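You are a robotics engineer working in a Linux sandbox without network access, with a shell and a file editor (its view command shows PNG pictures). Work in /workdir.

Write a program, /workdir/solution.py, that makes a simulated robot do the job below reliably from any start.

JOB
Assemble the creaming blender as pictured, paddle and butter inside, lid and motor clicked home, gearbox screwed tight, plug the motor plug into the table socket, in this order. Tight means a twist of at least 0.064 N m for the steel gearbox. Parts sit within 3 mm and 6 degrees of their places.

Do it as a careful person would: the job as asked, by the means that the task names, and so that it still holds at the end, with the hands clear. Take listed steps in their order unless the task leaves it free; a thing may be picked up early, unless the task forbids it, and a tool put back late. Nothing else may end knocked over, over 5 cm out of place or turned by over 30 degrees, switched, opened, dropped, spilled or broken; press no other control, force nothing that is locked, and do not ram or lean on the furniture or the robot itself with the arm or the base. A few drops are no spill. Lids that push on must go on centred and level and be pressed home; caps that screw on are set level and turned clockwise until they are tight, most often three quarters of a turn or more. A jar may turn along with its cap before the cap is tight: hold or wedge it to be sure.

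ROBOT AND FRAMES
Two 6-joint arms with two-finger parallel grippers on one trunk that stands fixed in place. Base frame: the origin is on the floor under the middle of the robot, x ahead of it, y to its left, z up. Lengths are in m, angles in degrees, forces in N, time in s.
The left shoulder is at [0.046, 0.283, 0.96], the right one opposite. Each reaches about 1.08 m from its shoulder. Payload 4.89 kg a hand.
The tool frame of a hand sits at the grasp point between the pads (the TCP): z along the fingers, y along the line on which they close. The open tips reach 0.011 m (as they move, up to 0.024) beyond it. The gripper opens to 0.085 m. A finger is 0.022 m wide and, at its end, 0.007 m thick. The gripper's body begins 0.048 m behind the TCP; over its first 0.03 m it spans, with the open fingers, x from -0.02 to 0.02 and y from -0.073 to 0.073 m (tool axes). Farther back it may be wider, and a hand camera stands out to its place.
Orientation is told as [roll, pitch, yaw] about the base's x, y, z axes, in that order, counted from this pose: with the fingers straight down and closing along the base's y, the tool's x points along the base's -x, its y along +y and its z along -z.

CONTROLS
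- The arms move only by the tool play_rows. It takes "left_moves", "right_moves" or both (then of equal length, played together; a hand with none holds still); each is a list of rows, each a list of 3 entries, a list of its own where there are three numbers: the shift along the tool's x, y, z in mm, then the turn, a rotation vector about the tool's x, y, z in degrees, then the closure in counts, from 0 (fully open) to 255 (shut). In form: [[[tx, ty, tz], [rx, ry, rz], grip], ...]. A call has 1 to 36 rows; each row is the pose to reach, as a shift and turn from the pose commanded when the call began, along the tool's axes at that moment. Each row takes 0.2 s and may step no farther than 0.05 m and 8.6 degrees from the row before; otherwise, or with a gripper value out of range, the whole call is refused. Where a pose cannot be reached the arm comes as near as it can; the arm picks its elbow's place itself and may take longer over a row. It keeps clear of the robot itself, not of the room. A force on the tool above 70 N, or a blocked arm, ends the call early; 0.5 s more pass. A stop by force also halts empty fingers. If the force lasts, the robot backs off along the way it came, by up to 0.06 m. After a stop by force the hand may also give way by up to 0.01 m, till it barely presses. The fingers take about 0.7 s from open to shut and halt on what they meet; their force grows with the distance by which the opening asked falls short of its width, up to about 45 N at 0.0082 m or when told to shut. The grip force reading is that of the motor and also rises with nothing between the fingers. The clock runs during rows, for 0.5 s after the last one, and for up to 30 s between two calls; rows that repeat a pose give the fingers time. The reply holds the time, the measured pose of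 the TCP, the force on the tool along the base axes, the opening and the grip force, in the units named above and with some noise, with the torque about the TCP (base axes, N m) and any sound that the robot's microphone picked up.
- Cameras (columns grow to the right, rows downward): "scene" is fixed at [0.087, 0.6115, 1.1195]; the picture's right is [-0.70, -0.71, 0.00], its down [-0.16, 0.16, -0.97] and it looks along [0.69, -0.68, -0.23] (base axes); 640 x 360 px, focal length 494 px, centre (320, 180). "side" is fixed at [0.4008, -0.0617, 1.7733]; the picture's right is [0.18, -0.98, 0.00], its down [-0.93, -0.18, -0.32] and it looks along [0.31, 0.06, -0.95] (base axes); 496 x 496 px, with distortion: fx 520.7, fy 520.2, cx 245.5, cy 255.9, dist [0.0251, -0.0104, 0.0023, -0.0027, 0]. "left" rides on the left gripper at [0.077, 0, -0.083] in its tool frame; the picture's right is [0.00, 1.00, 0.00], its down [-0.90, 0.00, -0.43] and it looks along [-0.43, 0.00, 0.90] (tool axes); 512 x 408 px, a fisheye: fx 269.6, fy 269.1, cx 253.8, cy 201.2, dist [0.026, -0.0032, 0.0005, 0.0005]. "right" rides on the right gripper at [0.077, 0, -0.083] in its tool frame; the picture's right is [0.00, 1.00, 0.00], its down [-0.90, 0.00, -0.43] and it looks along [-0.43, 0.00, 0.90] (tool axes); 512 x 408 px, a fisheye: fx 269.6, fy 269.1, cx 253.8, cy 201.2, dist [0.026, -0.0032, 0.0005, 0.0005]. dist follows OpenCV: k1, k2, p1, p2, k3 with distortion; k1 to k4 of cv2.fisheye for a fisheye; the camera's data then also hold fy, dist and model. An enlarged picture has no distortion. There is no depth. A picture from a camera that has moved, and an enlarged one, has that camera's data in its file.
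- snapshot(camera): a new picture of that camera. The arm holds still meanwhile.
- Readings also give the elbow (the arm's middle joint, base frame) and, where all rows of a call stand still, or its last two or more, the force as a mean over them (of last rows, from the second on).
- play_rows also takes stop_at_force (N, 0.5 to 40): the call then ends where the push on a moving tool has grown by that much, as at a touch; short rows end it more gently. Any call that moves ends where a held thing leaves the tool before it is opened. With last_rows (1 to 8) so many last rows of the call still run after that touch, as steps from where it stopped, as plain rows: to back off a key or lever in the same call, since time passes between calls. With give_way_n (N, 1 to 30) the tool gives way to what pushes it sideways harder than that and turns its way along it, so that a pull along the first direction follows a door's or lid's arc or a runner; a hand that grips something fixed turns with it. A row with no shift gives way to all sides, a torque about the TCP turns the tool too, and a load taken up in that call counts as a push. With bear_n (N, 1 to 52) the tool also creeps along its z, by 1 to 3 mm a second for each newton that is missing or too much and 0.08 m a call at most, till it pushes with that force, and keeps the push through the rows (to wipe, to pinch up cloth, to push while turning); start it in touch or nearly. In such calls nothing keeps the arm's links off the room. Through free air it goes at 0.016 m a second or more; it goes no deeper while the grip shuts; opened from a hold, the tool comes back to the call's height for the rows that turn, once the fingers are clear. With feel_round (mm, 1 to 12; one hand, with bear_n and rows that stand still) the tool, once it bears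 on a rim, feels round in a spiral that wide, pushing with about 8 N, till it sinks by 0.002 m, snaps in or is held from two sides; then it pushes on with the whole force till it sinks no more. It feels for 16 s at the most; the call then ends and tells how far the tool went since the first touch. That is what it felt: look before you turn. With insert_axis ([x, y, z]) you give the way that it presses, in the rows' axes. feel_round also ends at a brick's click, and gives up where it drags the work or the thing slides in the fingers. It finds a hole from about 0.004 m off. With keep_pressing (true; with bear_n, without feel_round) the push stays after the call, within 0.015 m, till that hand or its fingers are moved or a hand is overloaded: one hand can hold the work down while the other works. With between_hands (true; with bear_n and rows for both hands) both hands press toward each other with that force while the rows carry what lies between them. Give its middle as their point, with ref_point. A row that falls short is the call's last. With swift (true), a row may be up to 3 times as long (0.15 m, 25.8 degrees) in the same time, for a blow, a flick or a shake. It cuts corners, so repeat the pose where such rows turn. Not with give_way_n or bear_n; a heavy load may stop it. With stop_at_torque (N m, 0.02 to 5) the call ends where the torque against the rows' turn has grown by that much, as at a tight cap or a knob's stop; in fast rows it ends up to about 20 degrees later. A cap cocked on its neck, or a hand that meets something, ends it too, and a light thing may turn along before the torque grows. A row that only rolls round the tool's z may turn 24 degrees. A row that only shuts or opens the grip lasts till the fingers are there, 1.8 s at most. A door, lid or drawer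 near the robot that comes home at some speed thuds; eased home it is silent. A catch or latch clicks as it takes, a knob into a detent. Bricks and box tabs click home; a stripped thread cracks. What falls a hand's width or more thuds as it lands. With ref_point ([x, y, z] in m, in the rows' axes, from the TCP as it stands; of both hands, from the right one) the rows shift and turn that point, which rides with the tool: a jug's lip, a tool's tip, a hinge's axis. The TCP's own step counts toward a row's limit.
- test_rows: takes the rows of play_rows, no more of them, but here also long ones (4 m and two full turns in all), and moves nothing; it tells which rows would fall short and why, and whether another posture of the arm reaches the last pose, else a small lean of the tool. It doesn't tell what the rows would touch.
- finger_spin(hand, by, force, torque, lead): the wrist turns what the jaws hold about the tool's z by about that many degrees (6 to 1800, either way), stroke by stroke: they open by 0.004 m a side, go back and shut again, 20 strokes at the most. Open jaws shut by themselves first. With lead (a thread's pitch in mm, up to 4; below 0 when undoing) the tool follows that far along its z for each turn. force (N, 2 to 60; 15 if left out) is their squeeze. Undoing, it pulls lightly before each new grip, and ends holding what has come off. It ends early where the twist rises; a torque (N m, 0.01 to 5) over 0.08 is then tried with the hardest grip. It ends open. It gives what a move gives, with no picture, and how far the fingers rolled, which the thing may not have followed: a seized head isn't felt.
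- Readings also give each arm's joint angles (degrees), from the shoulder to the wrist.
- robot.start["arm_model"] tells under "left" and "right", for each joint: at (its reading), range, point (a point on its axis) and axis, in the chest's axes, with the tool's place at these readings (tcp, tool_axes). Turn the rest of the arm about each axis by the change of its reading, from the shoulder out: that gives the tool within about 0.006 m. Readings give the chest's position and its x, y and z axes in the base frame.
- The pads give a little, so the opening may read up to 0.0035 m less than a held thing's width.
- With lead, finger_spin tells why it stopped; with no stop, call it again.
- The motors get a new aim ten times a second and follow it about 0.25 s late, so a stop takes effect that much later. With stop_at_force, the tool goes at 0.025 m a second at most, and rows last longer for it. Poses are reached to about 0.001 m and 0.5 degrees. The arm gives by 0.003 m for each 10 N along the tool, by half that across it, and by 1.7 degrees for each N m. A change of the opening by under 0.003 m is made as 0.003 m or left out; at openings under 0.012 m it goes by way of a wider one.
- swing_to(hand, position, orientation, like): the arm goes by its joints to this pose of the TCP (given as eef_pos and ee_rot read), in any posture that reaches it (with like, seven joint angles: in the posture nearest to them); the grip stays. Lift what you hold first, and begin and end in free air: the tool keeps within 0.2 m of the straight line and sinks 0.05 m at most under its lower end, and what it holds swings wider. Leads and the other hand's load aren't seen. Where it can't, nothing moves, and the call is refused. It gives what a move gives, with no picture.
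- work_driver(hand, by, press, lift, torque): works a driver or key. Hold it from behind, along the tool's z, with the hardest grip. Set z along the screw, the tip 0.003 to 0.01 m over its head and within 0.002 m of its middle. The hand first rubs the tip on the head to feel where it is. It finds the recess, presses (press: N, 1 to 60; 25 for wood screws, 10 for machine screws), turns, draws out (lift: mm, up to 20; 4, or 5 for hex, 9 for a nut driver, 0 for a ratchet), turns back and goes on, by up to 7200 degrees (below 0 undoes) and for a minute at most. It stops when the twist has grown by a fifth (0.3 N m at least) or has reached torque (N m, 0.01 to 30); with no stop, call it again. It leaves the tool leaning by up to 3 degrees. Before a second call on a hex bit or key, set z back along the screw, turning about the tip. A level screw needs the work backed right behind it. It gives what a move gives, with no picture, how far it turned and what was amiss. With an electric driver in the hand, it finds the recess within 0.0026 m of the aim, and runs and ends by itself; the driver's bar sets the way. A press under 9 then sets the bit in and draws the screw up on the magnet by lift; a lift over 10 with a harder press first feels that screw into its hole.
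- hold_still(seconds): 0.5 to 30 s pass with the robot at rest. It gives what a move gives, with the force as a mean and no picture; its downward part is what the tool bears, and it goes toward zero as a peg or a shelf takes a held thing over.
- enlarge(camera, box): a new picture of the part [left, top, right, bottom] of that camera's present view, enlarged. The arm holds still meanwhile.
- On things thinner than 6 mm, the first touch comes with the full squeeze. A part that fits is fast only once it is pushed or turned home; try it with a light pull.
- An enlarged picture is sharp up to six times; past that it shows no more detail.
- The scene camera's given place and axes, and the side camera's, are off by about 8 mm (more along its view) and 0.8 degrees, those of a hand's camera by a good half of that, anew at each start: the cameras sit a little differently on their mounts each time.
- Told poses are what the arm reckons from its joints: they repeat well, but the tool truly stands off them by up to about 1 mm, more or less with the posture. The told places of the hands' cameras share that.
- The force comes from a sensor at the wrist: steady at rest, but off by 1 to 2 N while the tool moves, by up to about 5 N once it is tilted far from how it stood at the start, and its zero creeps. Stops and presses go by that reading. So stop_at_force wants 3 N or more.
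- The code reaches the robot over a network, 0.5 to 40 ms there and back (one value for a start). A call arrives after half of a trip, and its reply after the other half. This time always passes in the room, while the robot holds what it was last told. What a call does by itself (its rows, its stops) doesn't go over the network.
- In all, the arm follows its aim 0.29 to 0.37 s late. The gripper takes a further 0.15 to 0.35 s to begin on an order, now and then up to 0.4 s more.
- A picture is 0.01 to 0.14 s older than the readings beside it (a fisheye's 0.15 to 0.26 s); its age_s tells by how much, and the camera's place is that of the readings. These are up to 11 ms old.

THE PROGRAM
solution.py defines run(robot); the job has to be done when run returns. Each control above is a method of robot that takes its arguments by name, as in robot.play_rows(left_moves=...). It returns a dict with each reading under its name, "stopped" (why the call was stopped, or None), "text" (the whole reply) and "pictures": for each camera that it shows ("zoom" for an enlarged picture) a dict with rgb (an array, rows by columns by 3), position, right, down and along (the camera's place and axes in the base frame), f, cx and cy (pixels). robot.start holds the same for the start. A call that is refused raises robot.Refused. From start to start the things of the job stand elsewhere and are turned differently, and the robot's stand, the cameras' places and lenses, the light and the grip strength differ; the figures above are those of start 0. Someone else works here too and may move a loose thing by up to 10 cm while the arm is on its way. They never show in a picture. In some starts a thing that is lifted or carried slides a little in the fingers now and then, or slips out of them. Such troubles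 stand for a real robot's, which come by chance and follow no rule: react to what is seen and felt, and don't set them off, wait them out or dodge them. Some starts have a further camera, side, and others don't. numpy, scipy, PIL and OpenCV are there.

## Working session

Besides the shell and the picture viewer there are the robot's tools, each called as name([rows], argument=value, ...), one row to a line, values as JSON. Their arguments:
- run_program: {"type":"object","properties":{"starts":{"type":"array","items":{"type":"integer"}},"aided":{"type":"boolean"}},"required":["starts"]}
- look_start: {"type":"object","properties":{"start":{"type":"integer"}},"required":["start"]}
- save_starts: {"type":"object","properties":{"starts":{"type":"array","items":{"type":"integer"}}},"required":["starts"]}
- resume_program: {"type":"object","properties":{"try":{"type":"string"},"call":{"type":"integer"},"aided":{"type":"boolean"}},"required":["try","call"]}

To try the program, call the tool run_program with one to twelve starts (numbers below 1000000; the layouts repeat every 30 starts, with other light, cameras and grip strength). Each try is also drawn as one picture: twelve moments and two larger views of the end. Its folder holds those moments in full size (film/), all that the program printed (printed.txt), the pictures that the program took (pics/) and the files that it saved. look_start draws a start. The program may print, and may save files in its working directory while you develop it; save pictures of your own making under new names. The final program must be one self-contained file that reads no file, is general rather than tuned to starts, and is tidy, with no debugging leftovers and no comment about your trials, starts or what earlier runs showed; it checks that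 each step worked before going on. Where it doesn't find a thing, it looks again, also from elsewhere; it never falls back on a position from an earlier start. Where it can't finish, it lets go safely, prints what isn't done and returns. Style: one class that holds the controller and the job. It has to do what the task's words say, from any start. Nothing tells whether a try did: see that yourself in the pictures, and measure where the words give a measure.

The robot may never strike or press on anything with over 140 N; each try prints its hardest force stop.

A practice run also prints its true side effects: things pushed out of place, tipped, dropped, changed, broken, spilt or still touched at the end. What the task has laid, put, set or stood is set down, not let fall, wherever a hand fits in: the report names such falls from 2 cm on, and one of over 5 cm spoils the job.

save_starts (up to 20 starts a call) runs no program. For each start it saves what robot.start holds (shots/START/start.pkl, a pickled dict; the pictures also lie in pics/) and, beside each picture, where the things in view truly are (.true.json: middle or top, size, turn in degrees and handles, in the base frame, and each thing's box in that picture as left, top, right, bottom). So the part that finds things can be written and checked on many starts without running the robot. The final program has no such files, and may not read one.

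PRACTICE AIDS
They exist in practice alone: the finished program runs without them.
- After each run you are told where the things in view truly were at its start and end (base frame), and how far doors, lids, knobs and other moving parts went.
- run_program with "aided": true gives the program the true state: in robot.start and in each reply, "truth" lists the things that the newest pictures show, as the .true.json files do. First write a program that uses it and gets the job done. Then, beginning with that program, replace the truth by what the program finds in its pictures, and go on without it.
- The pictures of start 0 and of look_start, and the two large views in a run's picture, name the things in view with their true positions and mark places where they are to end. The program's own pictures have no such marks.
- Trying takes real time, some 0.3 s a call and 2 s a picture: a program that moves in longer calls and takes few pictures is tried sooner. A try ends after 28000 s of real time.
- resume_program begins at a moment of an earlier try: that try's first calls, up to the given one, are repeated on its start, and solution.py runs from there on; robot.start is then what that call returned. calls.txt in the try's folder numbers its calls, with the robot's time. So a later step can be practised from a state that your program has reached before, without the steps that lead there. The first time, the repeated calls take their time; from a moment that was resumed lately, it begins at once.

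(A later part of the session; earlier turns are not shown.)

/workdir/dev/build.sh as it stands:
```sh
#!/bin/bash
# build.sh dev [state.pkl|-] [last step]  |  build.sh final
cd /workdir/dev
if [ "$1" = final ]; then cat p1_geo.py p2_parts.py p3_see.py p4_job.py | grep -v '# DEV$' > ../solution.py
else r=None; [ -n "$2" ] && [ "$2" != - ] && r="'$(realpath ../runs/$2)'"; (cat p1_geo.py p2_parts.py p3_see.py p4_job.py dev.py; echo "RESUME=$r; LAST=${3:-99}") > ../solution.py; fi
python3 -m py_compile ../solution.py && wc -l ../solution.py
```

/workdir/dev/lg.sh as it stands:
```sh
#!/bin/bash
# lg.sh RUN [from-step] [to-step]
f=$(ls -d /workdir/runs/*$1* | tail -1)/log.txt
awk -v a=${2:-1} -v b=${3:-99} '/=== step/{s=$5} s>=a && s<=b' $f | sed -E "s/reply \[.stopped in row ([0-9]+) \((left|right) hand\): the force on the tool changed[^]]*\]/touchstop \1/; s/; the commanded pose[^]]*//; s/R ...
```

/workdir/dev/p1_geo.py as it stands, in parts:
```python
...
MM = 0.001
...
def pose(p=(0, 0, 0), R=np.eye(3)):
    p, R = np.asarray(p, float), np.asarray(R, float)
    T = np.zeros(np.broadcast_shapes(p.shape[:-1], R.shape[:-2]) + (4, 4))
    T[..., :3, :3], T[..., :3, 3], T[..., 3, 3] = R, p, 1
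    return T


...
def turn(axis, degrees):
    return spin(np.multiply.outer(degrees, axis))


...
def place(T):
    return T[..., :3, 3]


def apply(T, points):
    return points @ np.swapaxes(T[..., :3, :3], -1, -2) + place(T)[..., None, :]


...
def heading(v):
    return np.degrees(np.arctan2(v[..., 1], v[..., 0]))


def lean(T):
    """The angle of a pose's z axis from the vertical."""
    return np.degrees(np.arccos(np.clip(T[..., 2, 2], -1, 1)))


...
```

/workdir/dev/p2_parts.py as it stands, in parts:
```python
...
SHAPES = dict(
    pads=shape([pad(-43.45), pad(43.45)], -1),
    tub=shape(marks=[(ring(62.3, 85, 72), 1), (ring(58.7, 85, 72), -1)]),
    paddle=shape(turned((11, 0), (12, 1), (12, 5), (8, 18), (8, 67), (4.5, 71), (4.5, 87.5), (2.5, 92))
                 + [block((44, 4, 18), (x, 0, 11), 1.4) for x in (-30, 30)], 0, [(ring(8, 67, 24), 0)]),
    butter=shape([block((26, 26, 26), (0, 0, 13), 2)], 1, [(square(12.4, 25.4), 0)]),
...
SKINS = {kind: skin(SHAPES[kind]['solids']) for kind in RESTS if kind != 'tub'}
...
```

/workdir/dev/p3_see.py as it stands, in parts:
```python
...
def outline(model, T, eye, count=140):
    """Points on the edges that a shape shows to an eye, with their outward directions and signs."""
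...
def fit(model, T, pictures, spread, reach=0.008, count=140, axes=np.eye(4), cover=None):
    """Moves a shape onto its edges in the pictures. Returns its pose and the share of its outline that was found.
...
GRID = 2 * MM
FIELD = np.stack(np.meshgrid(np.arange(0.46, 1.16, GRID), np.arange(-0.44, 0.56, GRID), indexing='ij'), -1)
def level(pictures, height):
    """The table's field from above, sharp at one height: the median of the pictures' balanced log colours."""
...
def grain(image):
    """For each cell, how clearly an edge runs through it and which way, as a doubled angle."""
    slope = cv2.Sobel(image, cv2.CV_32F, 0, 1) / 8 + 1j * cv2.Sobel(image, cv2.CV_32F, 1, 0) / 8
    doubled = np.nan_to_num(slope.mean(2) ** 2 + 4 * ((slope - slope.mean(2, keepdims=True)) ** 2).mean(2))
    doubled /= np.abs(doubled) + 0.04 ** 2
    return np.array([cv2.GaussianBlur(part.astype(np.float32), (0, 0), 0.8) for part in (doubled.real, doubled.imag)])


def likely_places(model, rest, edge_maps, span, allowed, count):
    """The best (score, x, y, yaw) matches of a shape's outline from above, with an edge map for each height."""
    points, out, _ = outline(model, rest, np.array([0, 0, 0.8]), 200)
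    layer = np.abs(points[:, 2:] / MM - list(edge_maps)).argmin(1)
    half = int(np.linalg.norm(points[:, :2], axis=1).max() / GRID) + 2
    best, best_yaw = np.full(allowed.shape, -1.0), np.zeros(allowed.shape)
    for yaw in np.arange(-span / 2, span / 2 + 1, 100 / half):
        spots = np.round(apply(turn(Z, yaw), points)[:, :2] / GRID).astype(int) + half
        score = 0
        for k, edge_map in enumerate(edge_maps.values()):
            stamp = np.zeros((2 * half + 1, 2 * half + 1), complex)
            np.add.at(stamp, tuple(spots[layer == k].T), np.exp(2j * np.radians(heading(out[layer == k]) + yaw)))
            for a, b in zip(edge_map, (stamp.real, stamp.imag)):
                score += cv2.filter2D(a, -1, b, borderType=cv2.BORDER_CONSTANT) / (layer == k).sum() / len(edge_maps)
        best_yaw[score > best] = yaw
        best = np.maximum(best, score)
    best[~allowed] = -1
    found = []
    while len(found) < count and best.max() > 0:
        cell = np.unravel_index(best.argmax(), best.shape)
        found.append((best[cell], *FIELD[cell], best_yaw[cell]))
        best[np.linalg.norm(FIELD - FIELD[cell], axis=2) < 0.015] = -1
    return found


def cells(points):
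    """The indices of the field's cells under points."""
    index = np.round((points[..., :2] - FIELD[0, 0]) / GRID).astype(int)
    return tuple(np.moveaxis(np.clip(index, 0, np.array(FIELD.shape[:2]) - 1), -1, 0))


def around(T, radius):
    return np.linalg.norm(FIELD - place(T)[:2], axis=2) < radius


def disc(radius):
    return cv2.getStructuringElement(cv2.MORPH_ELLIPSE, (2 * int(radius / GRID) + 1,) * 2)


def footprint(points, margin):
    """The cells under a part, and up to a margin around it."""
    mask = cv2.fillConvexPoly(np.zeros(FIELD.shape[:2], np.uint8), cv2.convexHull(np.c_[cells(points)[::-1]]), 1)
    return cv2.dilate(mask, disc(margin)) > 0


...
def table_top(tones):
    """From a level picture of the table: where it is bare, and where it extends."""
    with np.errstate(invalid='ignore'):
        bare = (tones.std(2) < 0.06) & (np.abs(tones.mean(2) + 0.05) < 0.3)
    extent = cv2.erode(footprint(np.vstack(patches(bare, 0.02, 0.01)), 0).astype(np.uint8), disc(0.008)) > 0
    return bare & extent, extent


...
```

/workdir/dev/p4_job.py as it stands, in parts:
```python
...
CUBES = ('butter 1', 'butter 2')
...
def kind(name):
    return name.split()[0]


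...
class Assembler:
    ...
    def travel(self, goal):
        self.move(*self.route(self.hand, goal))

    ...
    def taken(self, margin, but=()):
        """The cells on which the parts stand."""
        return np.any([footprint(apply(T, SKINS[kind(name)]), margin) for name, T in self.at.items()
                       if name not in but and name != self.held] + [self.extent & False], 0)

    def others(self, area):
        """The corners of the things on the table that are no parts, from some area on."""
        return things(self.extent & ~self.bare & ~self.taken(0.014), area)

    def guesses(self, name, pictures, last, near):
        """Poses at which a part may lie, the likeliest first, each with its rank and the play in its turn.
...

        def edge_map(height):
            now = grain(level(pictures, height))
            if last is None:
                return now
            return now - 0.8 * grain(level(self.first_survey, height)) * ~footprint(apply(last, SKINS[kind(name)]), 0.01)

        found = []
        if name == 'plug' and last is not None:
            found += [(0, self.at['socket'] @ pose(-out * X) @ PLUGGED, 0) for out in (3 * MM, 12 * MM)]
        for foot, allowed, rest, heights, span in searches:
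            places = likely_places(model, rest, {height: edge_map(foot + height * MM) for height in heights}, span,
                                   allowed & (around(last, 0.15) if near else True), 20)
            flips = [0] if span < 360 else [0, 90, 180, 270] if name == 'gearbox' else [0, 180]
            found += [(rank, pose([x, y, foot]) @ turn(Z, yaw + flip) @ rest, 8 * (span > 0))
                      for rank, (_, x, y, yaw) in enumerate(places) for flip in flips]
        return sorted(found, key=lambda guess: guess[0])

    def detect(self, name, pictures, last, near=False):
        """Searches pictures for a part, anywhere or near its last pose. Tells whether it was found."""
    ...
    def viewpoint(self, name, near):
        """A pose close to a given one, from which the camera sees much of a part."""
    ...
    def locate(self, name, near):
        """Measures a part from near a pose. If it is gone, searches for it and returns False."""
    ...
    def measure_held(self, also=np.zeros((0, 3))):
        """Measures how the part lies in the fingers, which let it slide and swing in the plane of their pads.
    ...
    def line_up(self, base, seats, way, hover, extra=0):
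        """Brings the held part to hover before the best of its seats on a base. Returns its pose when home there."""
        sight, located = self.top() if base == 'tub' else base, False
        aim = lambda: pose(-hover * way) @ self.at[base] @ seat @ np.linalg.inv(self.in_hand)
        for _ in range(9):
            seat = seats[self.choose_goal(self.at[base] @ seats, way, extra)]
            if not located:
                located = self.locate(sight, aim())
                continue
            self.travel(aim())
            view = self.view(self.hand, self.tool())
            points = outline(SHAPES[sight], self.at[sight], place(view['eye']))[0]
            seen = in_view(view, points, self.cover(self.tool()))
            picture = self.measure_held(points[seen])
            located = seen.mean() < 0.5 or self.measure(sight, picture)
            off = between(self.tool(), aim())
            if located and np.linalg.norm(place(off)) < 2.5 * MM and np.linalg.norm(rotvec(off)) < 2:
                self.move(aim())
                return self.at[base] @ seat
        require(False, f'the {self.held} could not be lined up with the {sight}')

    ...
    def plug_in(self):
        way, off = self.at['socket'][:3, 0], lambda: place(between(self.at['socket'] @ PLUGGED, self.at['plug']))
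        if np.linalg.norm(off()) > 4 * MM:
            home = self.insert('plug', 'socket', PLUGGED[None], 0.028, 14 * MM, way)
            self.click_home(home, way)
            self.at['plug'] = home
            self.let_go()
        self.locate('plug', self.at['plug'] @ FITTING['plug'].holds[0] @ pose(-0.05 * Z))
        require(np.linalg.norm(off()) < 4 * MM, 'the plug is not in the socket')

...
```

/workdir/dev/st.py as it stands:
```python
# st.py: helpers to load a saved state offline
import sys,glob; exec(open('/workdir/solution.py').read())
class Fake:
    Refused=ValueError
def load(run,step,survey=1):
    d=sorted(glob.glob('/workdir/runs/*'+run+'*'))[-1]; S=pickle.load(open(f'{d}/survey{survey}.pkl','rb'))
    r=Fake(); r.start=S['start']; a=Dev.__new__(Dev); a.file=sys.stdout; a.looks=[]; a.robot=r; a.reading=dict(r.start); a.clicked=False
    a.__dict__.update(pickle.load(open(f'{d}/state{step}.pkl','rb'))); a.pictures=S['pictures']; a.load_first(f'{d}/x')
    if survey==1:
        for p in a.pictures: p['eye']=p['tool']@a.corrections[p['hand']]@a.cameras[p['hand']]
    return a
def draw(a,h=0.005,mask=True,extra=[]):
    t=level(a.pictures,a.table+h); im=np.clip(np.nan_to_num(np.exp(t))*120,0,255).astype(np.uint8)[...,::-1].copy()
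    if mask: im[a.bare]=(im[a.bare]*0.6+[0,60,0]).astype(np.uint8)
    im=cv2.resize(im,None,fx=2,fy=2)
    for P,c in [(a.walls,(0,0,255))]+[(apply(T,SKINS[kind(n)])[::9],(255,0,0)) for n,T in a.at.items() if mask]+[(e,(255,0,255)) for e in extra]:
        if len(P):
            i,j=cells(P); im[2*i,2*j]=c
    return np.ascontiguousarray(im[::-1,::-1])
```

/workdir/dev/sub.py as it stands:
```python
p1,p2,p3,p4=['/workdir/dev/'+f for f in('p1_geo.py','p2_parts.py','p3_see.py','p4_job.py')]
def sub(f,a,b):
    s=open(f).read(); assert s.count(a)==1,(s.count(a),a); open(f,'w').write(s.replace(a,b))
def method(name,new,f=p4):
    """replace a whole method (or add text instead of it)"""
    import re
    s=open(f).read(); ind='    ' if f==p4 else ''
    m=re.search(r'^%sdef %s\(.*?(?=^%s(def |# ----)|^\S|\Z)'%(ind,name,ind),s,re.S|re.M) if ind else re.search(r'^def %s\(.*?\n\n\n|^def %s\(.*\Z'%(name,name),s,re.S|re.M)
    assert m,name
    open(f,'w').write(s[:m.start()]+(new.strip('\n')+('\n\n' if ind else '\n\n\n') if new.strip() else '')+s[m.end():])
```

run_program(starts=[65,66,70,74,62,63,64,90,91], aided=true)

```text
start 65: the program ran to its end; ended at 370 s after 182 calls; force stops 0; side effects: none; picture: runs/024_start65/film.png
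truly, at the start (base frame, m): round creaming tub middle [0.925, 0.031, 0.782], turned 84.0 degrees; creaming paddle middle [0.643, -0.031, 0.786], turned 83.0 degrees; butter cube middle [0.72, 0.236, 0.757], turned -80.0 degrees; butter cube middle [0.725, 0.182, 0.757], turned -89.0 degrees; creaming tub lid middle [0.856, 0.231, 0.757], turned -85.0 degrees; steel gearbox middle [0.745, -0.105, 0.763], turned 42.0 degrees; blender motor middle [0.73, 0.07, 0.766], turned 148.0 degrees; motor plug middle [0.662, -0.172, 0.749], turned -96.0 degrees; table socket middle [0.846, -0.245, 0.784], turned -90.0 degrees; motor cord middle [0.755, -0.168, 0.749]
truly, at the end (base frame, m): round creaming tub middle [0.826, -0.025, 0.782], turned 101.0 degrees; creaming paddle middle [0.826, -0.025, 0.792], turned 137.0 degrees; butter cube middle [0.807, -0.045, 0.759], turned -133.0 degrees; butter cube middle [0.844, -0.005, 0.759], turned -42.0 degrees; creaming tub lid middle [0.826, -0.025, 0.832], turned -104.0 degrees; steel gearbox middle [0.826, -0.025, 0.852], turned -179.0 degrees; blender motor middle [0.826, -0.025, 0.954], turned 152.0 degrees; motor plug middle [0.827, -0.245, 0.784], turned -90.0 degrees; table socket middle [0.846, -0.245, 0.784], turned -90.0 degrees; pink cake box right front ear middle [0.661, 0.551, 0.741], turned to -0.0 degrees (shut 90.0, open 0.0); brownie middle [0.73, 0.38, 0.752], turned -96.0 degrees; pink cake box right inner wall middle [0.733, 0.474, 0.741], turned to 0.0 degrees (shut 90.0, open 0.0); pink cake box right wall top middle [0.733, 0.505, 0.741], turned to -0.0 degrees (shut 90.0, open 0.0); pink cake box right outer wall middle [0.733, 0.537, 0.741], turned to -0.0 degrees (shut 90.0, open 0.0)
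truly, parts that move: pink cake box right inner wall turns from 90 (shut) to 0 (open) degrees: 0 at the start, 0 to 0 on the way, 0 at the end; pink cake box right wall top turns from 90 (shut) to 0 (open) degrees: -0 at the start, -0 to -0 on the way, -0 at the end; pink cake box right outer wall turns from 90 (shut) to 0 (open) degrees: -0 at the start, -0 to -0 on the way, -0 at the end; pink cake box right front ear turns from 90 (shut) to 0 (open) degrees: -0 at the start, -0 to -0 on the way, -0 at the end; pink cake box right back ear turns from 90 (shut) to 0 (open) degrees: 0 at the start, 0 to 0 on the way, 0 at the end; pink cake box right lid wing turns from 90 (shut) to 0 (open) degrees: 0 at the start, 0 to 0 on the way, 0 at the end
The blender is assembled and plugged in.

start 66: the program ran to its end; ended at 340 s after 165 calls; force stops 0; side effects: none; picture: runs/024_start66/film.png
truly, at the start (base frame, m): round creaming tub middle [0.827, 0.026, 0.782], turned -90.0 degrees; creaming paddle middle [0.632, 0.189, 0.786], turned -59.0 degrees; butter cube middle [0.809, 0.283, 0.757], turned -120.0 degrees; butter cube middle [0.778, 0.239, 0.757], turned -129.0 degrees; creaming tub lid middle [0.962, 0.203, 0.757], turned -93.0 degrees; steel gearbox middle [0.998, 0.006, 0.763], turned 100.0 degrees; blender motor middle [0.642, -0.105, 0.766], turned 108.0 degrees; motor plug middle [0.688, -0.226, 0.749], turned -90.0 degrees; table socket middle [0.846, -0.245, 0.784], turned -90.0 degrees; brownie middle [0.73, 0.38, 0.752], turned -96.0 degrees; pink cake box right inner wall middle [0.733, 0.474, 0.741], turned to 0.0 degrees (shut 90.0, open 0.0); butter plate middle [0.794, 0.261, 0.744], turned -125.0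 degrees; pink cake box right wall top middle [0.733, 0.505, 0.741], turned to -0.0 degrees (shut 90.0, open 0.0); pink cake box right outer wall middle [0.733, 0.537, 0.741], turned to -0.0 degrees (shut 90.0, open 0.0); pink cake box right front ear middle [0.661, 0.551, 0.741], turned to -0.0 degrees (shut 90.0, open 0.0); pink cake box right back ear middle [0.804, 0.551, 0.741], turned to 0.0 degrees (shut 90.0, open 0.0)
truly, at the end (base frame, m): round creaming tub middle [0.828, 0.025, 0.782], turned -92.0 degrees; creaming paddle middle [0.828, 0.024, 0.792], turned -73.0 degrees; butter cube middle [0.801, 0.017, 0.759], turned 107.0 degrees; butter cube middle [0.854, 0.032, 0.759], turned -162.0 degrees; creaming tub lid middle [0.828, 0.025, 0.832], turned -106.0 degrees; steel gearbox middle [0.828, 0.025, 0.852], turned -42.0 degrees; blender motor middle [0.828, 0.025, 0.954], turned 164.0 degrees; motor plug middle [0.827, -0.245, 0.784], turned -90.0 degrees; table socket middle [0.846, -0.245, 0.784], turned -90.0 degrees; pink cake box right front ear middle [0.661, 0.551, 0.741], turned to -0.0 degrees (shut 90.0, open 0.0); brownie middle [0.73, 0.38, 0.752], turned -96.0 degrees; pink cake box right inner wall middle [0.733, 0.474, 0.741], turned to 0.0 degrees (shut 90.0, open 0.0); pink cake box right wall top middle [0.733, 0.505, 0.741], turned to -0.0 degrees (shut 90.0, open 0.0); pink cake box right outer wall middle [0.733, 0.537, 0.741], turned to -0.0 degrees (shut 90.0, open 0.0)
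truly, parts that move: pink cake box right inner wall turns from 90 (shut) to 0 (open) degrees: 0 at the start, 0 to 0 on the way, 0 at the end; pink cake box right wall top turns from 90 (shut) to 0 (open) degrees: -0 at the start, -0 to -0 on the way, -0 at the end; pink cake box right outer wall turns from 90 (shut) to 0 (open) degrees: -0 at the start, -0 to -0 on the way, -0 at the end; pink cake box right front ear turns from 90 (shut) to 0 (open) degrees: -0 at the start, -0 to -0 on the way, -0 at the end; pink cake box right back ear turns from 90 (shut) to 0 (open) degrees: 0 at the start, 0 to 0 on the way, 0 at the end; pink cake box right lid wing turns from 90 (shut) to 0 (open) degrees: 0 at the start, 0 to 0 on the way, 0 at the end
The blender is assembled and plugged in.

start 70: the program ran to its end; ended at 381 s after 182 calls; force stops 0; side effects: none; picture: runs/024_start70/film.png
truly, at the start (base frame, m): round creaming tub middle [1.009, 0.142, 0.782], turned 89.0 degrees; creaming paddle middle [0.845, 0.352, 0.786], turned -69.0 degrees; butter cube middle [0.735, 0.358, 0.757], turned -94.0 degrees; butter cube middle [0.727, 0.304, 0.757], turned -103.0 degrees; creaming tub lid middle [0.974, 0.391, 0.757], turned 71.0 degrees; steel gearbox middle [0.848, 0.249, 0.763], turned -10.0 degrees; blender motor middle [0.778, 0.082, 0.765], turned 137.0 degrees; motor plug middle [0.757, -0.12, 0.749], turned -99.0 degrees; table socket middle [0.896, -0.145, 0.784], turned -90.0 degrees; motor cord middle [0.802, -0.12, 0.75]; butter plate middle [0.731, 0.331, 0.744], turned -99.0 degrees; brownie middle [0.78, 0.48, 0.752], turned -96.0 degrees
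truly, at the end (base frame, m): round creaming tub middle [0.714, 0.183, 0.782], turned 88.0 degrees; creaming paddle middle [0.714, 0.183, 0.792], turned -82.0 degrees; butter cube middle [0.687, 0.18, 0.759], turned 97.0 degrees; butter cube middle [0.74, 0.187, 0.759], turned -173.0 degrees; creaming tub lid middle [0.714, 0.183, 0.832], turned 57.0 degrees; steel gearbox middle [0.714, 0.183, 0.852], turned 176.0 degrees; blender motor middle [0.714, 0.183, 0.954], turned -148.0 degrees; motor plug middle [0.877, -0.145, 0.784], turned -90.0 degrees; table socket middle [0.896, -0.145, 0.784], turned -90.0 degrees; butter plate middle [0.731, 0.331, 0.744], turned -99.0 degrees
truly, parts that move: pink cake box right inner wall turns from 90 (shut) to 0 (open) degrees: 0 at the start, 0 to 0 on the way, 0 at the end; pink cake box right wall top turns from 90 (shut) to 0 (open) degrees: -0 at the start, -0 to -0 on the way, -0 at the end; pink cake box right outer wall turns from 90 (shut) to 0 (open) degrees: -0 at the start, -0 to -0 on the way, -0 at the end; pink cake box right back ear turns from 90 (shut) to 0 (open) degrees: 0 at the start, 0 to 0 on the way, 0 at the end; pink cake box right lid wing turns from 90 (shut) to 0 (open) degrees: 0 at the start, 0 to 0 on the way, 0 at the end; pink cake box right front ear turns from 90 (shut) to 0 (open) degrees: -0 at the start, -0 to -0 on the way, -0 at the end
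The blender is assembled and plugged in.

start 74: the program ran to its end; ended at 398 s after 194 calls; force stops 0; side effects: none; picture: runs/024_start74/film.png
truly, at the start (base frame, m): round creaming tub middle [0.747, 0.019, 0.782], turned -6.0 degrees; creaming paddle middle [0.766, 0.184, 0.786], turned -57.0 degrees; butter cube middle [0.65, 0.251, 0.757], turned -93.0 degrees; butter cube middle [0.643, 0.197, 0.757], turned -102.0 degrees; creaming tub lid middle [0.938, 0.185, 0.757], turned 106.0 degrees; steel gearbox middle [0.624, -0.074, 0.763], turned 94.0 degrees; blender motor middle [0.93, 0.004, 0.765], turned 85.0 degrees; motor plug middle [0.688, -0.18, 0.749], turned -88.0 degrees; table socket middle [0.846, -0.245, 0.784], turned -90.0 degrees; motor cord middle [0.811, -0.18, 0.755]; butter plate middle [0.646, 0.224, 0.744], turned -98.0 degrees; brownie middle [0.73, 0.38, 0.752], turned -96.0 degrees
truly, at the end (base frame, m): round creaming tub middle [0.747, 0.018, 0.782], turned -7.0 degrees; creaming paddle middle [0.747, 0.018, 0.792], turned -71.0 degrees; butter cube middle [0.722, 0.009, 0.759], turned -161.0 degrees; butter cube middle [0.773, 0.028, 0.759], turned -70.0 degrees; creaming tub lid middle [0.747, 0.018, 0.832], turned 93.0 degrees; steel gearbox middle [0.747, 0.018, 0.852], turned -79.0 degrees; blender motor middle [0.747, 0.018, 0.954], turned -149.0 degrees; motor plug middle [0.827, -0.245, 0.784], turned -90.0 degrees; table socket middle [0.846, -0.245, 0.784], turned -90.0 degrees; pink cake box right front ear middle [0.661, 0.551, 0.741], turned to -0.0 degrees (shut 90.0, open 0.0); brownie middle [0.73, 0.38, 0.752], turned -96.0 degrees; butter plate middle [0.646,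 0.224, 0.744], turned -98.0 degrees; pink cake box right inner wall middle [0.733, 0.474, 0.741], turned to 0.0 degrees (shut 90.0, open 0.0); pink cake box right wall top middle [0.733, 0.505, 0.741], turned to -0.0 degrees (shut 90.0, open 0.0); pink cake box right outer wall middle [0.733, 0.537, 0.741], turned to -0.0 degrees (shut 90.0, open 0.0)
truly, parts that move: pink cake box right inner wall turns from 90 (shut) to 0 (open) degrees: 0 at the start, 0 to 0 on the way, 0 at the end; pink cake box right wall top turns from 90 (shut) to 0 (open) degrees: -0 at the start, -0 to -0 on the way, -0 at the end; pink cake box right outer wall turns from 90 (shut) to 0 (open) degrees: -0 at the start, -0 to -0 on the way, -0 at the end; pink cake box right front ear turns from 90 (shut) to 0 (open) degrees: -0 at the start, -0 to -0 on the way, -0 at the end; pink cake box right back ear turns from 90 (shut) to 0 (open) degrees: 0 at the start, 0 to 0 on the way, 0 at the end; pink cake box right lid wing turns from 90 (shut) to 0 (open) degrees: 0 at the start, 0 to 0 on the way, 0 at the end
The blender is assembled and plugged in.

start 62: the program ran to its end; ended at 322 s after 166 calls; force stops 0; side effects: none; picture: runs/024_start62/film.png
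truly, at the start (base frame, m): round creaming tub middle [0.743, 0.064, 0.782], turned 134.0 degrees; creaming paddle middle [1.045, 0.181, 0.786], turned 171.0 degrees; butter cube middle [0.86, 0.298, 0.757], turned -121.0 degrees; butter cube middle [0.828, 0.254, 0.757], turned -130.0 degrees; creaming tub lid middle [0.934, 0.011, 0.757], turned -17.0 degrees; steel gearbox middle [0.661, 0.142, 0.763], turned 137.0 degrees; blender motor middle [0.733, 0.25, 0.766], turned 12.0 degrees; motor plug middle [0.578, 0.016, 0.749], turned -135.0 degrees; table socket middle [0.637, -0.135, 0.784], turned -135.0 degrees; motor holder middle [0.764, -0.099, 0.75], turned -135.0 degrees; motor cord middle [0.597, 0.117, 0.737]
truly, at the end (base frame, m): round creaming tub middle [0.742, 0.065, 0.782], turned 130.0 degrees; creaming paddle middle [0.742, 0.065, 0.792], turned 157.0 degrees; butter cube middle [0.734, 0.04, 0.759], turned 155.0 degrees; butter cube middle [0.753, 0.09, 0.759], turned -113.0 degrees; creaming tub lid middle [0.742, 0.065, 0.832], turned -20.0 degrees; steel gearbox middle [0.742, 0.065, 0.852], turned -47.0 degrees; blender motor middle [0.742, 0.065, 0.954], turned -164.0 degrees; motor plug middle [0.624, -0.121, 0.784], turned -135.0 degrees; table socket middle [0.637, -0.135, 0.784], turned -135.0 degrees
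truly, parts that move: pink cake box right inner wall turns from 90 (shut) to 0 (open) degrees: 0 at the start, 0 to 0 on the way, 0 at the end; pink cake box right wall top turns from 90 (shut) to 0 (open) degrees: -0 at the start, -0 to -0 on the way, -0 at the end; pink cake box right lid wing turns from 90 (shut) to 0 (open) degrees: 0 at the start, 0 to 0 on the way, 0 at the end; pink cake box right back ear turns from 90 (shut) to 0 (open) degrees: 0 at the start, 0 to 0 on the way, 0 at the end; pink cake box right outer wall turns from 90 (shut) to 0 (open) degrees: -0 at the start, -0 to -0 on the way, -0 at the end; pink cake box right front ear turns from 90 (shut) to 0 (open) degrees: -0 at the start, -0 to -0 on the way, -0 at the end
The blender is assembled and plugged in.

start 63: the program ran to its end; ended at 344 s after 171 calls; force stops 0; side effects: none; picture: runs/024_start63/film.png
truly, at the start (base frame, m): round creaming tub middle [0.757, -0.006, 0.782], turned 103.0 degrees; creaming paddle middle [0.824, 0.143, 0.786], turned 107.0 degrees; butter cube middle [0.671, 0.264, 0.757], turned -80.0 degrees; butter cube middle [0.676, 0.21, 0.757], turned -89.0 degrees; creaming tub lid middle [0.955, 0.232, 0.757], turned -68.0 degrees; steel gearbox middle [0.625, -0.043, 0.763], turned 136.0 degrees; blender motor middle [0.979, 0.005, 0.765], turned 120.0 degrees; motor plug middle [0.697, -0.18, 0.749], turned -90.0 degrees; table socket middle [0.846, -0.245, 0.784], turned -90.0 degrees; butter plate middle [0.673, 0.237, 0.744], turned -85.0 degrees; motor cord middle [0.826, -0.203, 0.752]; brownie middle [0.73, 0.38, 0.752], turned -96.0 degrees
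truly, at the end (base frame, m): round creaming tub middle [0.758, -0.003, 0.782], turned 102.0 degrees; creaming paddle middle [0.759, -0.003, 0.792], turned 98.0 degrees; butter cube middle [0.785, 0.0, 0.759], turned 8.0 degrees; butter cube middle [0.731, -0.007, 0.759], turned 98.0 degrees; creaming tub lid middle [0.758, -0.003, 0.832], turned -88.0 degrees; steel gearbox middle [0.758, -0.003, 0.852], turned -39.0 degrees; blender motor middle [0.758, -0.003, 0.954], turned 161.0 degrees; motor plug middle [0.827, -0.245, 0.784], turned -90.0 degrees; table socket middle [0.846, -0.245, 0.784], turned -90.0 degrees; pink cake box right front ear middle [0.661, 0.551, 0.741], turned to -0.0 degrees (shut 90.0, open 0.0); brownie middle [0.73, 0.38, 0.752], turned -96.0 degrees; pink cake box right inner wall middle [0.733, 0.474, 0.741], turned to 0.0 degrees (shut 90.0, open 0.0); butter plate middle [0.673, 0.237, 0.744], turned -85.0 degrees; pink cake box right wall top middle [0.733, 0.505, 0.741], turned to -0.0 degrees (shut 90.0, open 0.0); pink cake box right outer wall middle [0.733, 0.537, 0.741], turned to -0.0 degrees (shut 90.0, open 0.0)
truly, parts that move: pink cake box right inner wall turns from 90 (shut) to 0 (open) degrees: 0 at the start, 0 to 0 on the way, 0 at the end; pink cake box right wall top turns from 90 (shut) to 0 (open) degrees: -0 at the start, -0 to -0 on the way, -0 at the end; pink cake box right outer wall turns from 90 (shut) to 0 (open) degrees: -0 at the start, -0 to -0 on the way, -0 at the end; pink cake box right front ear turns from 90 (shut) to 0 (open) degrees: -0 at the start, -0 to -0 on the way, -0 at the end; pink cake box right back ear turns from 90 (shut) to 0 (open) degrees: 0 at the start, 0 to 0 on the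 way, 0 at the end; pink cake box right lid wing turns from 90 (shut) to 0 (open) degrees: 0 at the start, 0 to 0 on the way, 0 at the end
The blender is assembled and plugged in.

start 64: the program ran to its end; ended at 491 s after 236 calls; force stops 0; side effects: none; picture: runs/024_start64/film.png
truly, at the start (base frame, m): round creaming tub middle [0.791, 0.095, 0.782], turned 179.0 degrees; creaming paddle middle [0.654, -0.031, 0.786], turned 158.0 degrees; butter cube middle [0.7, 0.3, 0.757], turned -85.0 degrees; butter cube middle [0.7, 0.246, 0.757], turned -94.0 degrees; creaming tub lid middle [0.96, 0.231, 0.757], turned -178.0 degrees; steel gearbox middle [0.966, 0.059, 0.763], turned 164.0 degrees; blender motor middle [0.856, -0.055, 0.838], turned -86.0 degrees; motor plug middle [0.647, -0.12, 0.749], turned -86.0 degrees; table socket middle [0.846, -0.195, 0.784], turned -90.0 degrees; butter plate middle [0.7, 0.273, 0.744], turned -90.0 degrees; motor cord middle [0.81, -0.172, 0.785]; brownie middle [0.73, 0.43, 0.752], turned -96.0 degrees
truly, at the end (base frame, m): round creaming tub middle [0.788, 0.096, 0.782], turned 171.0 degrees; creaming paddle middle [0.789, 0.096, 0.792], turned 162.0 degrees; butter cube middle [0.78, 0.07, 0.759], turned 162.0 degrees; butter cube middle [0.797, 0.121, 0.759], turned -107.0 degrees; creaming tub lid middle [0.788, 0.096, 0.832], turned 165.0 degrees; steel gearbox middle [0.788, 0.096, 0.852], turned -23.0 degrees; blender motor middle [0.788, 0.096, 0.954], turned -78.0 degrees; motor plug middle [0.827, -0.195, 0.784], turned -89.0 degrees; table socket middle [0.846, -0.195, 0.784], turned -90.0 degrees; brownie middle [0.73, 0.43, 0.752], turned -96.0 degrees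; pink cake box right front ear middle [0.661, 0.601, 0.741], turned to -0.0 degrees (shut 90.0, open 0.0); butter plate middle [0.7, 0.273, 0.744], turned -90.0 degrees; pink cake box right inner wall middle [0.733, 0.524, 0.741], turned to 0.0 degrees (shut 90.0, open 0.0); pink cake box right wall top middle [0.733, 0.555, 0.741], turned to -0.0 degrees (shut 90.0, open 0.0)
truly, parts that move: pink cake box right inner wall turns from 90 (shut) to 0 (open) degrees: 0 at the start, 0 to 0 on the way, 0 at the end; pink cake box right wall top turns from 90 (shut) to 0 (open) degrees: -0 at the start, -0 to -0 on the way, -0 at the end; pink cake box right front ear turns from 90 (shut) to 0 (open) degrees: -0 at the start, -0 to -0 on the way, -0 at the end; pink cake box right outer wall turns from 90 (shut) to 0 (open) degrees: -0 at the start, -0 to -0 on the way, -0 at the end; pink cake box right back ear turns from 90 (shut) to 0 (open) degrees: 0 at the start, 0 to 0 on the way, 0 at the end; pink cake box right lid wing turns from 90 (shut) to 0 (open) degrees: 0 at the start, 0 to 0 on the way, 0 at the end
Could not find the parts: not found: paddle.
Could not click the motor in: the gearbox is not where it was.
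The blender is assembled and plugged in.

start 90: the program ran to its end; ended at 335 s after 169 calls; force stops 0; side effects: none; picture: runs/024_start90/film.png
truly, at the start (base frame, m): round creaming tub middle [0.766, 0.04, 0.782], turned -86.0 degrees; creaming paddle middle [0.78, 0.215, 0.786], turned -49.0 degrees; butter cube middle [0.664, 0.228, 0.757], turned -84.0 degrees; butter cube middle [0.665, 0.174, 0.757], turned -93.0 degrees; creaming tub lid middle [0.936, 0.209, 0.757], turned -83.0 degrees; steel gearbox middle [0.907, 0.041, 0.763], turned 100.0 degrees; blender motor middle [0.627, -0.147, 0.765], turned -62.0 degrees; motor plug middle [0.711, -0.225, 0.749], turned -82.0 degrees; table socket middle [0.846, -0.245, 0.784], turned -90.0 degrees; motor cord middle [0.742, -0.247, 0.751]; butter plate middle [0.664, 0.201, 0.744], turned -89.0 degrees
truly, at the end (base frame, m): round creaming tub middle [0.765, 0.039, 0.782], turned -85.0 degrees; creaming paddle middle [0.765, 0.039, 0.792], turned -60.0 degrees; butter cube middle [0.742, 0.026, 0.759], turned -150.0 degrees; butter cube middle [0.789, 0.054, 0.759], turned -59.0 degrees; creaming tub lid middle [0.765, 0.039, 0.832], turned -95.0 degrees; steel gearbox middle [0.765, 0.039, 0.852], turned -40.0 degrees; blender motor middle [0.765, 0.039, 0.954], turned 159.0 degrees; motor plug middle [0.827, -0.245, 0.784], turned -90.0 degrees; table socket middle [0.846, -0.245, 0.784], turned -90.0 degrees; pink cake box right front ear middle [0.661, 0.551, 0.741], turned to -0.0 degrees (shut 90.0, open 0.0); brownie middle [0.73, 0.38, 0.752], turned -96.0 degrees; pink cake box right inner wall middle [0.733, 0.474, 0.741], turned to 0.0 degrees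 (shut 90.0, open 0.0); pink cake box right wall top middle [0.733, 0.505, 0.741], turned to -0.0 degrees (shut 90.0, open 0.0); pink cake box right outer wall middle [0.733, 0.537, 0.741], turned to -0.0 degrees (shut 90.0, open 0.0); butter plate middle [0.664, 0.201, 0.744], turned -89.0 degrees
truly, parts that move: pink cake box right inner wall turns from 90 (shut) to 0 (open) degrees: 0 at the start, 0 to 0 on the way, 0 at the end; pink cake box right wall top turns from 90 (shut) to 0 (open) degrees: -0 at the start, -0 to -0 on the way, -0 at the end; pink cake box right outer wall turns from 90 (shut) to 0 (open) degrees: -0 at the start, -0 to -0 on the way, -0 at the end; pink cake box right front ear turns from 90 (shut) to 0 (open) degrees: -0 at the start, -0 to -0 on the way, -0 at the end; pink cake box right back ear turns from 90 (shut) to 0 (open) degrees: 0 at the start, 0 to 0 on the way, 0 at the end; pink cake box right lid wing turns from 90 (shut) to 0 (open) degrees: 0 at the start, 0 to 0 on the way, 0 at the end
The blender is assembled and plugged in.

start 91: the program ran to its end; ended at 395 s after 202 calls; force stops 0; side effects: none; picture: runs/024_start91/film.png
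truly, at the start (base frame, m): round creaming tub middle [0.856, 0.022, 0.782], turned -78.0 degrees; creaming paddle middle [0.699, -0.113, 0.786], turned -169.0 degrees; butter cube middle [0.685, 0.258, 0.757], turned -75.0 degrees; butter cube middle [0.695, 0.205, 0.757], turned -84.0 degrees; creaming tub lid middle [0.911, 0.327, 0.757], turned 91.0 degrees; steel gearbox middle [0.812, 0.209, 0.763], turned -24.0 degrees; blender motor middle [0.684, 0.046, 0.766], turned 25.0 degrees; motor plug middle [0.697, -0.18, 0.749], turned -90.0 degrees; table socket middle [0.846, -0.245, 0.784], turned -90.0 degrees; motor cord middle [0.815, -0.224, 0.749]; butter plate middle [0.69, 0.232, 0.744], turned -80.0 degrees; motor holder middle [0.91, -0.13, 0.75], turned -90.0 degrees
truly, at the end (base frame, m): round creaming tub middle [0.857, 0.023, 0.782], turned -77.0 degrees; creaming paddle middle [0.856, 0.022, 0.792], turned 161.0 degrees; butter cube middle [0.848, -0.003, 0.759], turned -109.0 degrees; butter cube middle [0.865, 0.048, 0.759], turned -19.0 degrees; creaming tub lid middle [0.857, 0.023, 0.832], turned 69.0 degrees; steel gearbox middle [0.857, 0.023, 0.852], turned 153.0 degrees; blender motor middle [0.857, 0.023, 0.954], turned 151.0 degrees; motor plug middle [0.827, -0.245, 0.784], turned -90.0 degrees; table socket middle [0.846, -0.245, 0.784], turned -90.0 degrees; pink cake box right front ear middle [0.661, 0.551, 0.741], turned to -0.0 degrees (shut 90.0, open 0.0); brownie middle [0.73, 0.38, 0.752], turned -96.0 degrees; pink cake box right inner wall middle [0.733, 0.474, 0.741], turned to 0.0 degrees (shut 90.0, open 0.0); pink cake box right wall top middle [0.733, 0.505, 0.741], turned to -0.0 degrees (shut 90.0, open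 0.0); pink cake box right outer wall middle [0.733, 0.537, 0.741], turned to -0.0 degrees (shut 90.0, open 0.0); butter plate middle [0.69, 0.232, 0.744], turned -80.0 degrees
truly, parts that move: pink cake box right inner wall turns from 90 (shut) to 0 (open) degrees: 0 at the start, 0 to 0 on the way, 0 at the end; pink cake box right wall top turns from 90 (shut) to 0 (open) degrees: -0 at the start, -0 to -0 on the way, -0 at the end; pink cake box right outer wall turns from 90 (shut) to 0 (open) degrees: -0 at the start, -0 to -0 on the way, -0 at the end; pink cake box right front ear turns from 90 (shut) to 0 (open) degrees: -0 at the start, -0 to -0 on the way, -0 at the end; pink cake box right back ear turns from 90 (shut) to 0 (open) degrees: 0 at the start, 0 to 0 on the way, 0 at the end; pink cake box right lid wing turns from 90 (shut) to 0 (open) degrees: 0 at the start, 0 to 0 on the way, 0 at the end
Could not click the motor in: the motor slipped out of the fingers.
The blender is assembled and plugged in.
```

```bash
cd /workdir; dev/lg.sh 024_start64 0 1; dev/lg.sh 024_start64 8 8; for s in 65 66 70 74 62 63 64 90 91; do echo "$s: $(dev/lg.sh 024_start$s 9 | grep -E 'touch plug|press|snap' | cut -d' ' -f2- | tr '\n' ';' | cut -c1-200)"; done
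```

```text
#0 === step 0 find the parts
#19 survey 12
#19 detect tub 1 [0.61] 0 0
#19 detect socket 5 [0.4 0.11 0.09 0.08] 0 0
#19 detect holder 4 [0.43 0.25 0.24 0.23] 0 0
#19 detect lid 6 [0.48 0.18 0.16 0.16] 0 0
#19 detect gearbox 24 [0.45 0.36 0.35 0.34] 0 0
#19 detect motor 3 [0.67 0.17 0.12] 0 0
#19 detect plug 2 [0.59 0.45] 0 0
#19 detect paddle 67 [0.28 0.28 0.27 0.26] 44 94
#19 detect butter 1 1 [0.66] 0 0
#19 detect butter 2 1 [0.59] 0 0
#19 !!! ('not found: paddle')
#38 survey 12
#38 detect tub 1 [0.58] 0 0
#38 detect socket 5 [0.4 0.21 0.15 0.14] 0 0
#38 detect holder 4 [0.43 0.14 0.13 0.12] 0 0
#38 detect lid 6 [0.48 0.18 0.16 0.15] 0 0
#38 detect gearbox 18 [0.47 0.39 0.26 0.26] 0 0
#38 detect motor 28 [0.65 0.2 0.17 0.17] 27 0
#38 detect plug 4 [0.63 0.45 0.16 0.13] 2 0
#38 detect paddle 12 [0.47 0.28 0.24 0.23] 0 0
#38 detect butter 1 1 [0.68] 0 0
#38 detect butter 2 1 [0.57] 0 0
#57 survey 12
#57 detect tub 1 [0.58] 0 0
#57 detect socket 5 [0.4 0.2 0.15 0.14] 0 0
#57 detect holder 4 [0.43 0.14 0.14 0.13] 0 0
#57 detect lid 6 [0.47 0.19 0.18 0.15] 0 0
#57 detect gearbox 18 [0.47 0.39 0.26 0.26] 0 0
#57 detect motor 22 [0.65 0.2 0.17 0.17] 21 0
#57 detect plug 4 [0.62 0.46 0.17 0.14] 2 0
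#57 detect paddle 12 [0.46 0.34 0.2 0.19] 4 0
#57 detect butter 1 1 [0.67] 0 0
#57 detect butter 2 1 [0.57] 0 0
#57 === step 1 make room
#163 === step 8 click the motor in
#163 grip motor 0.44 ('right', ([18., 60., 83., 202., 97., 4.]), 60)
#166 measure motor q 0.67 moved [0.5 -0.5 0.6] [0 0.5 0 ] ERR [-0.2 -0.2 1. ] tilt 0.5/0
#169 grasp motor 0.0528 35.8
#170 lifted [2.6, -0.5, -3.8] [0.0, 0.28, 0.13] [0.01 0. 1. ]
#172 measure gearbox q 0.21 moved [-1.7 -0.8 0.2] [0 0. 0.] ERR [1.4 -0.3 0.2] tilt 0.0/0
#175 detect gearbox 20 [0.2 0.19 0.18 0.18] 0 0
#175 !!! ('the gearbox is not where it was')
#177 held motor q 0.71 moved [28.2 -0.5 16.1] [0.1 0.3 -0.2] ERR [0.5 -0.6 1.4] tilt 0.7/1
#180 touchstop 9 [2.5, -0.7, -2.0]
#201 survey 12
#201 detect gearbox 3 [0.49 0.17 0.15] 0 0
#201 detect socket 5 [0.41 0.17 0.15 0.05] 0 0
#201 detect holder 4 [0.43 0.2 0.18 0.17] 0 0
#201 detect motor 24 [0.62 0.25 0.21 0.19] 23 0
#201 detect plug 4 [0.63 0.44 0.16 0.13] 2 0
#201 grip motor 0.34 ('right', ([18., 60., 83., 202., 97., 4.]), 60)
#203 measure motor q 0.68 moved [0.8 -0.8 0.9] [-0.1 0.6 0 ] ERR [0 0.1 1.4] tilt 0.6/0
#206 grasp motor 0.0524 35.6
#207 lifted [2.2, -0.4, -3.9] [0.0, 0.25, 0.11] [0.01 0. 1. ]
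#209 measure gearbox q 0.69 moved [0.3 -1.1 0.2] [0 0. 0.] ERR [0.9 -0.5 0.6] tilt 0.0/0
#211 held motor q 0.70 moved [-0.7 0.1 1.6] [0.1 0.6 -0.1] ERR [1.5 1.1 0 ] tilt 0.6/1
#211 measure gearbox q 0.50 moved [1. 1. -0.1] [0. 0 -0.] ERR [1.9 0.5 0.5] tilt 0.0/0
#213 touchstop 17 [1.4, -0.2, -0.7]
#213 touch motor 0.6
#214 reply ['heard: snap'] [2.6, -0.7, 21.3]
#214 press 26 -0.6 True
#218 measure motor q 0.52 moved [0.4 0.5 0.7] [0 0 -0.] ERR [2.3 0.9 1.3] tilt 0.0/0
65: touch plug 13.4;press 26 4.3 False;reply ['heard: snap'] [-33.0, -3.4, 1.9];press 34 -0.3 True;
66: touch plug 12.4;press 26 4.1 False;reply ['heard: snap'] [-33.4, -2.2, 4.8];press 34 -0.7 True;
70: touch plug 13.4;reply ['heard: snap'] [-23.1, -2.4, 4.2];press 26 -4.4 True;
74: touch plug 17.2;touch plug 14.3;press 26 7.4 False;reply ['heard: snap'] [-20.8, 0.5, 2.9];press 34 0.6 True;
62: touch plug 13.3;reply ['heard: snap'] [-9.8, 10.5, 3.9];press 26 0.6 True;
63: touch plug 14.3;touch plug 13.3;press 26 4.2 False;reply ['heard: snap'] [-30.7, -1.7, 4.9];press 34 0.1 True;
64: touch plug 13.3;reply ['heard: snap'] [-15.1, -1.0, 2.2];press 26 -0.1 True;
90: touch plug 12.6;press 26 3.9 False;reply ['heard: snap'] [-33.1, 1.6, 3.5];press 34 -0.6 True;
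91: touch plug 14.8;touch plug 15.1;press 26 7.5 False;press 34 6.1 False;reply ['heard: snap'] [-42.4, -4.8, 4.8];press 44 -0.2 True;
```

```bash
cd /workdir; python3 - <<'E'
exec(open('/workdir/dev/sub.py').read())
method('likely_places','''
def likely_places(model, rest, edge_maps, span, allowed, count, known=None):
    """The best (score, x, y, yaw) matches of a shape's outline from above, with an edge map for each height.

    What matches in the known edge maps too counts less.
    """
    points, out, _ = outline(model, rest, np.array([0, 0, 0.8]), 200)
    layer = np.abs(points[:, 2:] / MM - list(edge_maps)).argmin(1)
    half = int(np.linalg.norm(points[:, :2], axis=1).max() / GRID) + 2

    def match(maps, yaw):
        spots, score = np.round(apply(turn(Z, yaw), points)[:, :2] / GRID).astype(int) + half, 0
        for k, edge_map in enumerate(maps.values()):
            stamp = np.zeros((2 * half + 1, 2 * half + 1), complex)
            np.add.at(stamp, tuple(spots[layer == k].T), np.exp(2j * np.radians(heading(out[layer == k]) + yaw)))
            for a, b in zip(edge_map, (stamp.real, stamp.imag)):
                score += cv2.filter2D(a, -1, b, borderType=cv2.BORDER_CONSTANT) / (layer == k).sum() / len(maps)
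        return score

    best, best_yaw = np.full(allowed.shape, -1.0), np.zeros(allowed.shape)
    for yaw in np.arange(-span / 2, span / 2 + 1, 100 / half):
        score = match(edge_maps, yaw) - (0.8 * np.maximum(match(known, yaw), 0) if known else 0)
        best_yaw[score > best] = yaw
        best = np.maximum(best, score)
    best[~allowed] = -1
    found = []
    while len(found) < count and best.max() > 0:
        cell = np.unravel_index(best.argmax(), best.shape)
        found.append((best[cell], *FIELD[cell], best_yaw[cell]))
        best[np.linalg.norm(FIELD - FIELD[cell], axis=2) < 0.015] = -1
    return found
''',p3)
sub(p4,"""
        def edge_map(height):
            now = grain(level(pictures, height))
            if last is None:
                return now
            return now - 0.8 * grain(level(self.first_survey, height)) * ~footprint(apply(last, SKINS[kind(name)]), 0.01)

        found = []""","""        found = []""")
sub(p4,"""            places = likely_places(model, rest, {height: edge_map(foot + height * MM) for height in heights}, span,
                                   allowed & (around(last, 0.15) if near else True), 20)
""","""            edge_maps, known = {height: grain(level(pictures, foot + height * MM)) for height in heights}, None
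            if last is not None:
                elsewhere = ~footprint(apply(last, SKINS[kind(name)]), 0.01)
                known = {height: grain(level(self.first_survey, foot + height * MM)) * elsewhere for height in heights}
            places = likely_places(model, rest, edge_maps, span, allowed & (not near or around(last, 0.15)), 20, known)
""")
sub(p4,"""                located = self.locate(sight, aim())
                continue""","""                self.travel(self.viewpoint(sight, pose(-0.035 * way) @ aim()))
                self.measure_held()
                located = self.locate(sight, aim())
                continue""")
sub(p4,"0.028, 14 * MM, way)","0.028, 14.5 * MM, way)")
E
dev/build.sh dev; python3 - <<'E'
exec(open('/workdir/dev/st.py').read())
a=load('024_start64',1,2); a.detect('motor',a.pictures,a.at.pop('motor'))
a=load('021_start82',6,1); a.at.pop('gearbox'); a.detect('gearbox',a.pictures,load('018_start82',1,1).at['gearbox'])
a=load('024_start64',1,1); T=a.at.pop('paddle'); [a.at.pop(n) for n in CUBES]; a.bare=table_top(level(a.pictures,a.table+3*MM))[0]&a.extent
print(fit(SHAPES['paddle'],T,a.pictures,(4,4,1.5,0,0,8),count=60)[1], place(T), heading(T[:3,0]))
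for rank,g,play in a.guesses('paddle',a.pictures,None,False):
    if lean(g)<5 and rank<8: print(rank,np.round(place(g),3),round(heading(g[:3,0])))
free=a.extent&~a.taken(0,['holder'])
free &= cv2.erode(a.extent.astype(np.uint8), disc(0.014)).astype(bool) & ~a.taken(0.012)
for corners in a.others(0.004): free &= ~footprint(corners, 0.012)
print(free[cells(place(T))])
ims=[]
for h in (3,10,20,45,65):
    t=level(a.pictures,a.table+h*MM); im=np.clip(np.nan_to_num(np.exp(t))*120,0,255).astype(np.uint8)[...,::-1]; g=np.hypot(*grain(t))
    i,j=cells(place(T)); ims.append(np.vstack([cv2.resize(x[i-40:i+40,j-40:j+40],None,fx=4,fy=4) for x in (im,np.dstack([g*255]*3).astype(np.uint8))]))
cv2.imwrite('/tmp/a.png',np.hstack(ims))
E
```

```text
1618 ../solution.py
#57 0s detect motor 3 [0.65 0.13 0.1 ] 0 0
#129 184s detect gearbox 21 [0.47 0.31 0.3  0.26] 2 93
0.4026982326850466 [ 0.6539 -0.0297  0.7384] -21.906416593381678
0 [ 0.654 -0.074  0.74 ] -90
0 [0.79  0.094 0.746] 17
1 [1.054 0.252 0.74 ] -90
1 [0.774 0.086 0.746] 64
2 [1.056 0.522 0.74 ] 39
2 [0.8   0.11  0.746] -1
3 [ 0.662 -0.036  0.74 ] -26
3 [0.8   0.08  0.746] 89
4 [1.112 0.308 0.74 ] 24
4 [0.776 0.108 0.746] 53
5 [ 0.924 -0.158  0.74 ] -90
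5 [0.81  0.098 0.746] -36
6 [1.054 0.28  0.74 ] -90
7 [ 0.998 -0.202  0.74 ] -1
True
```

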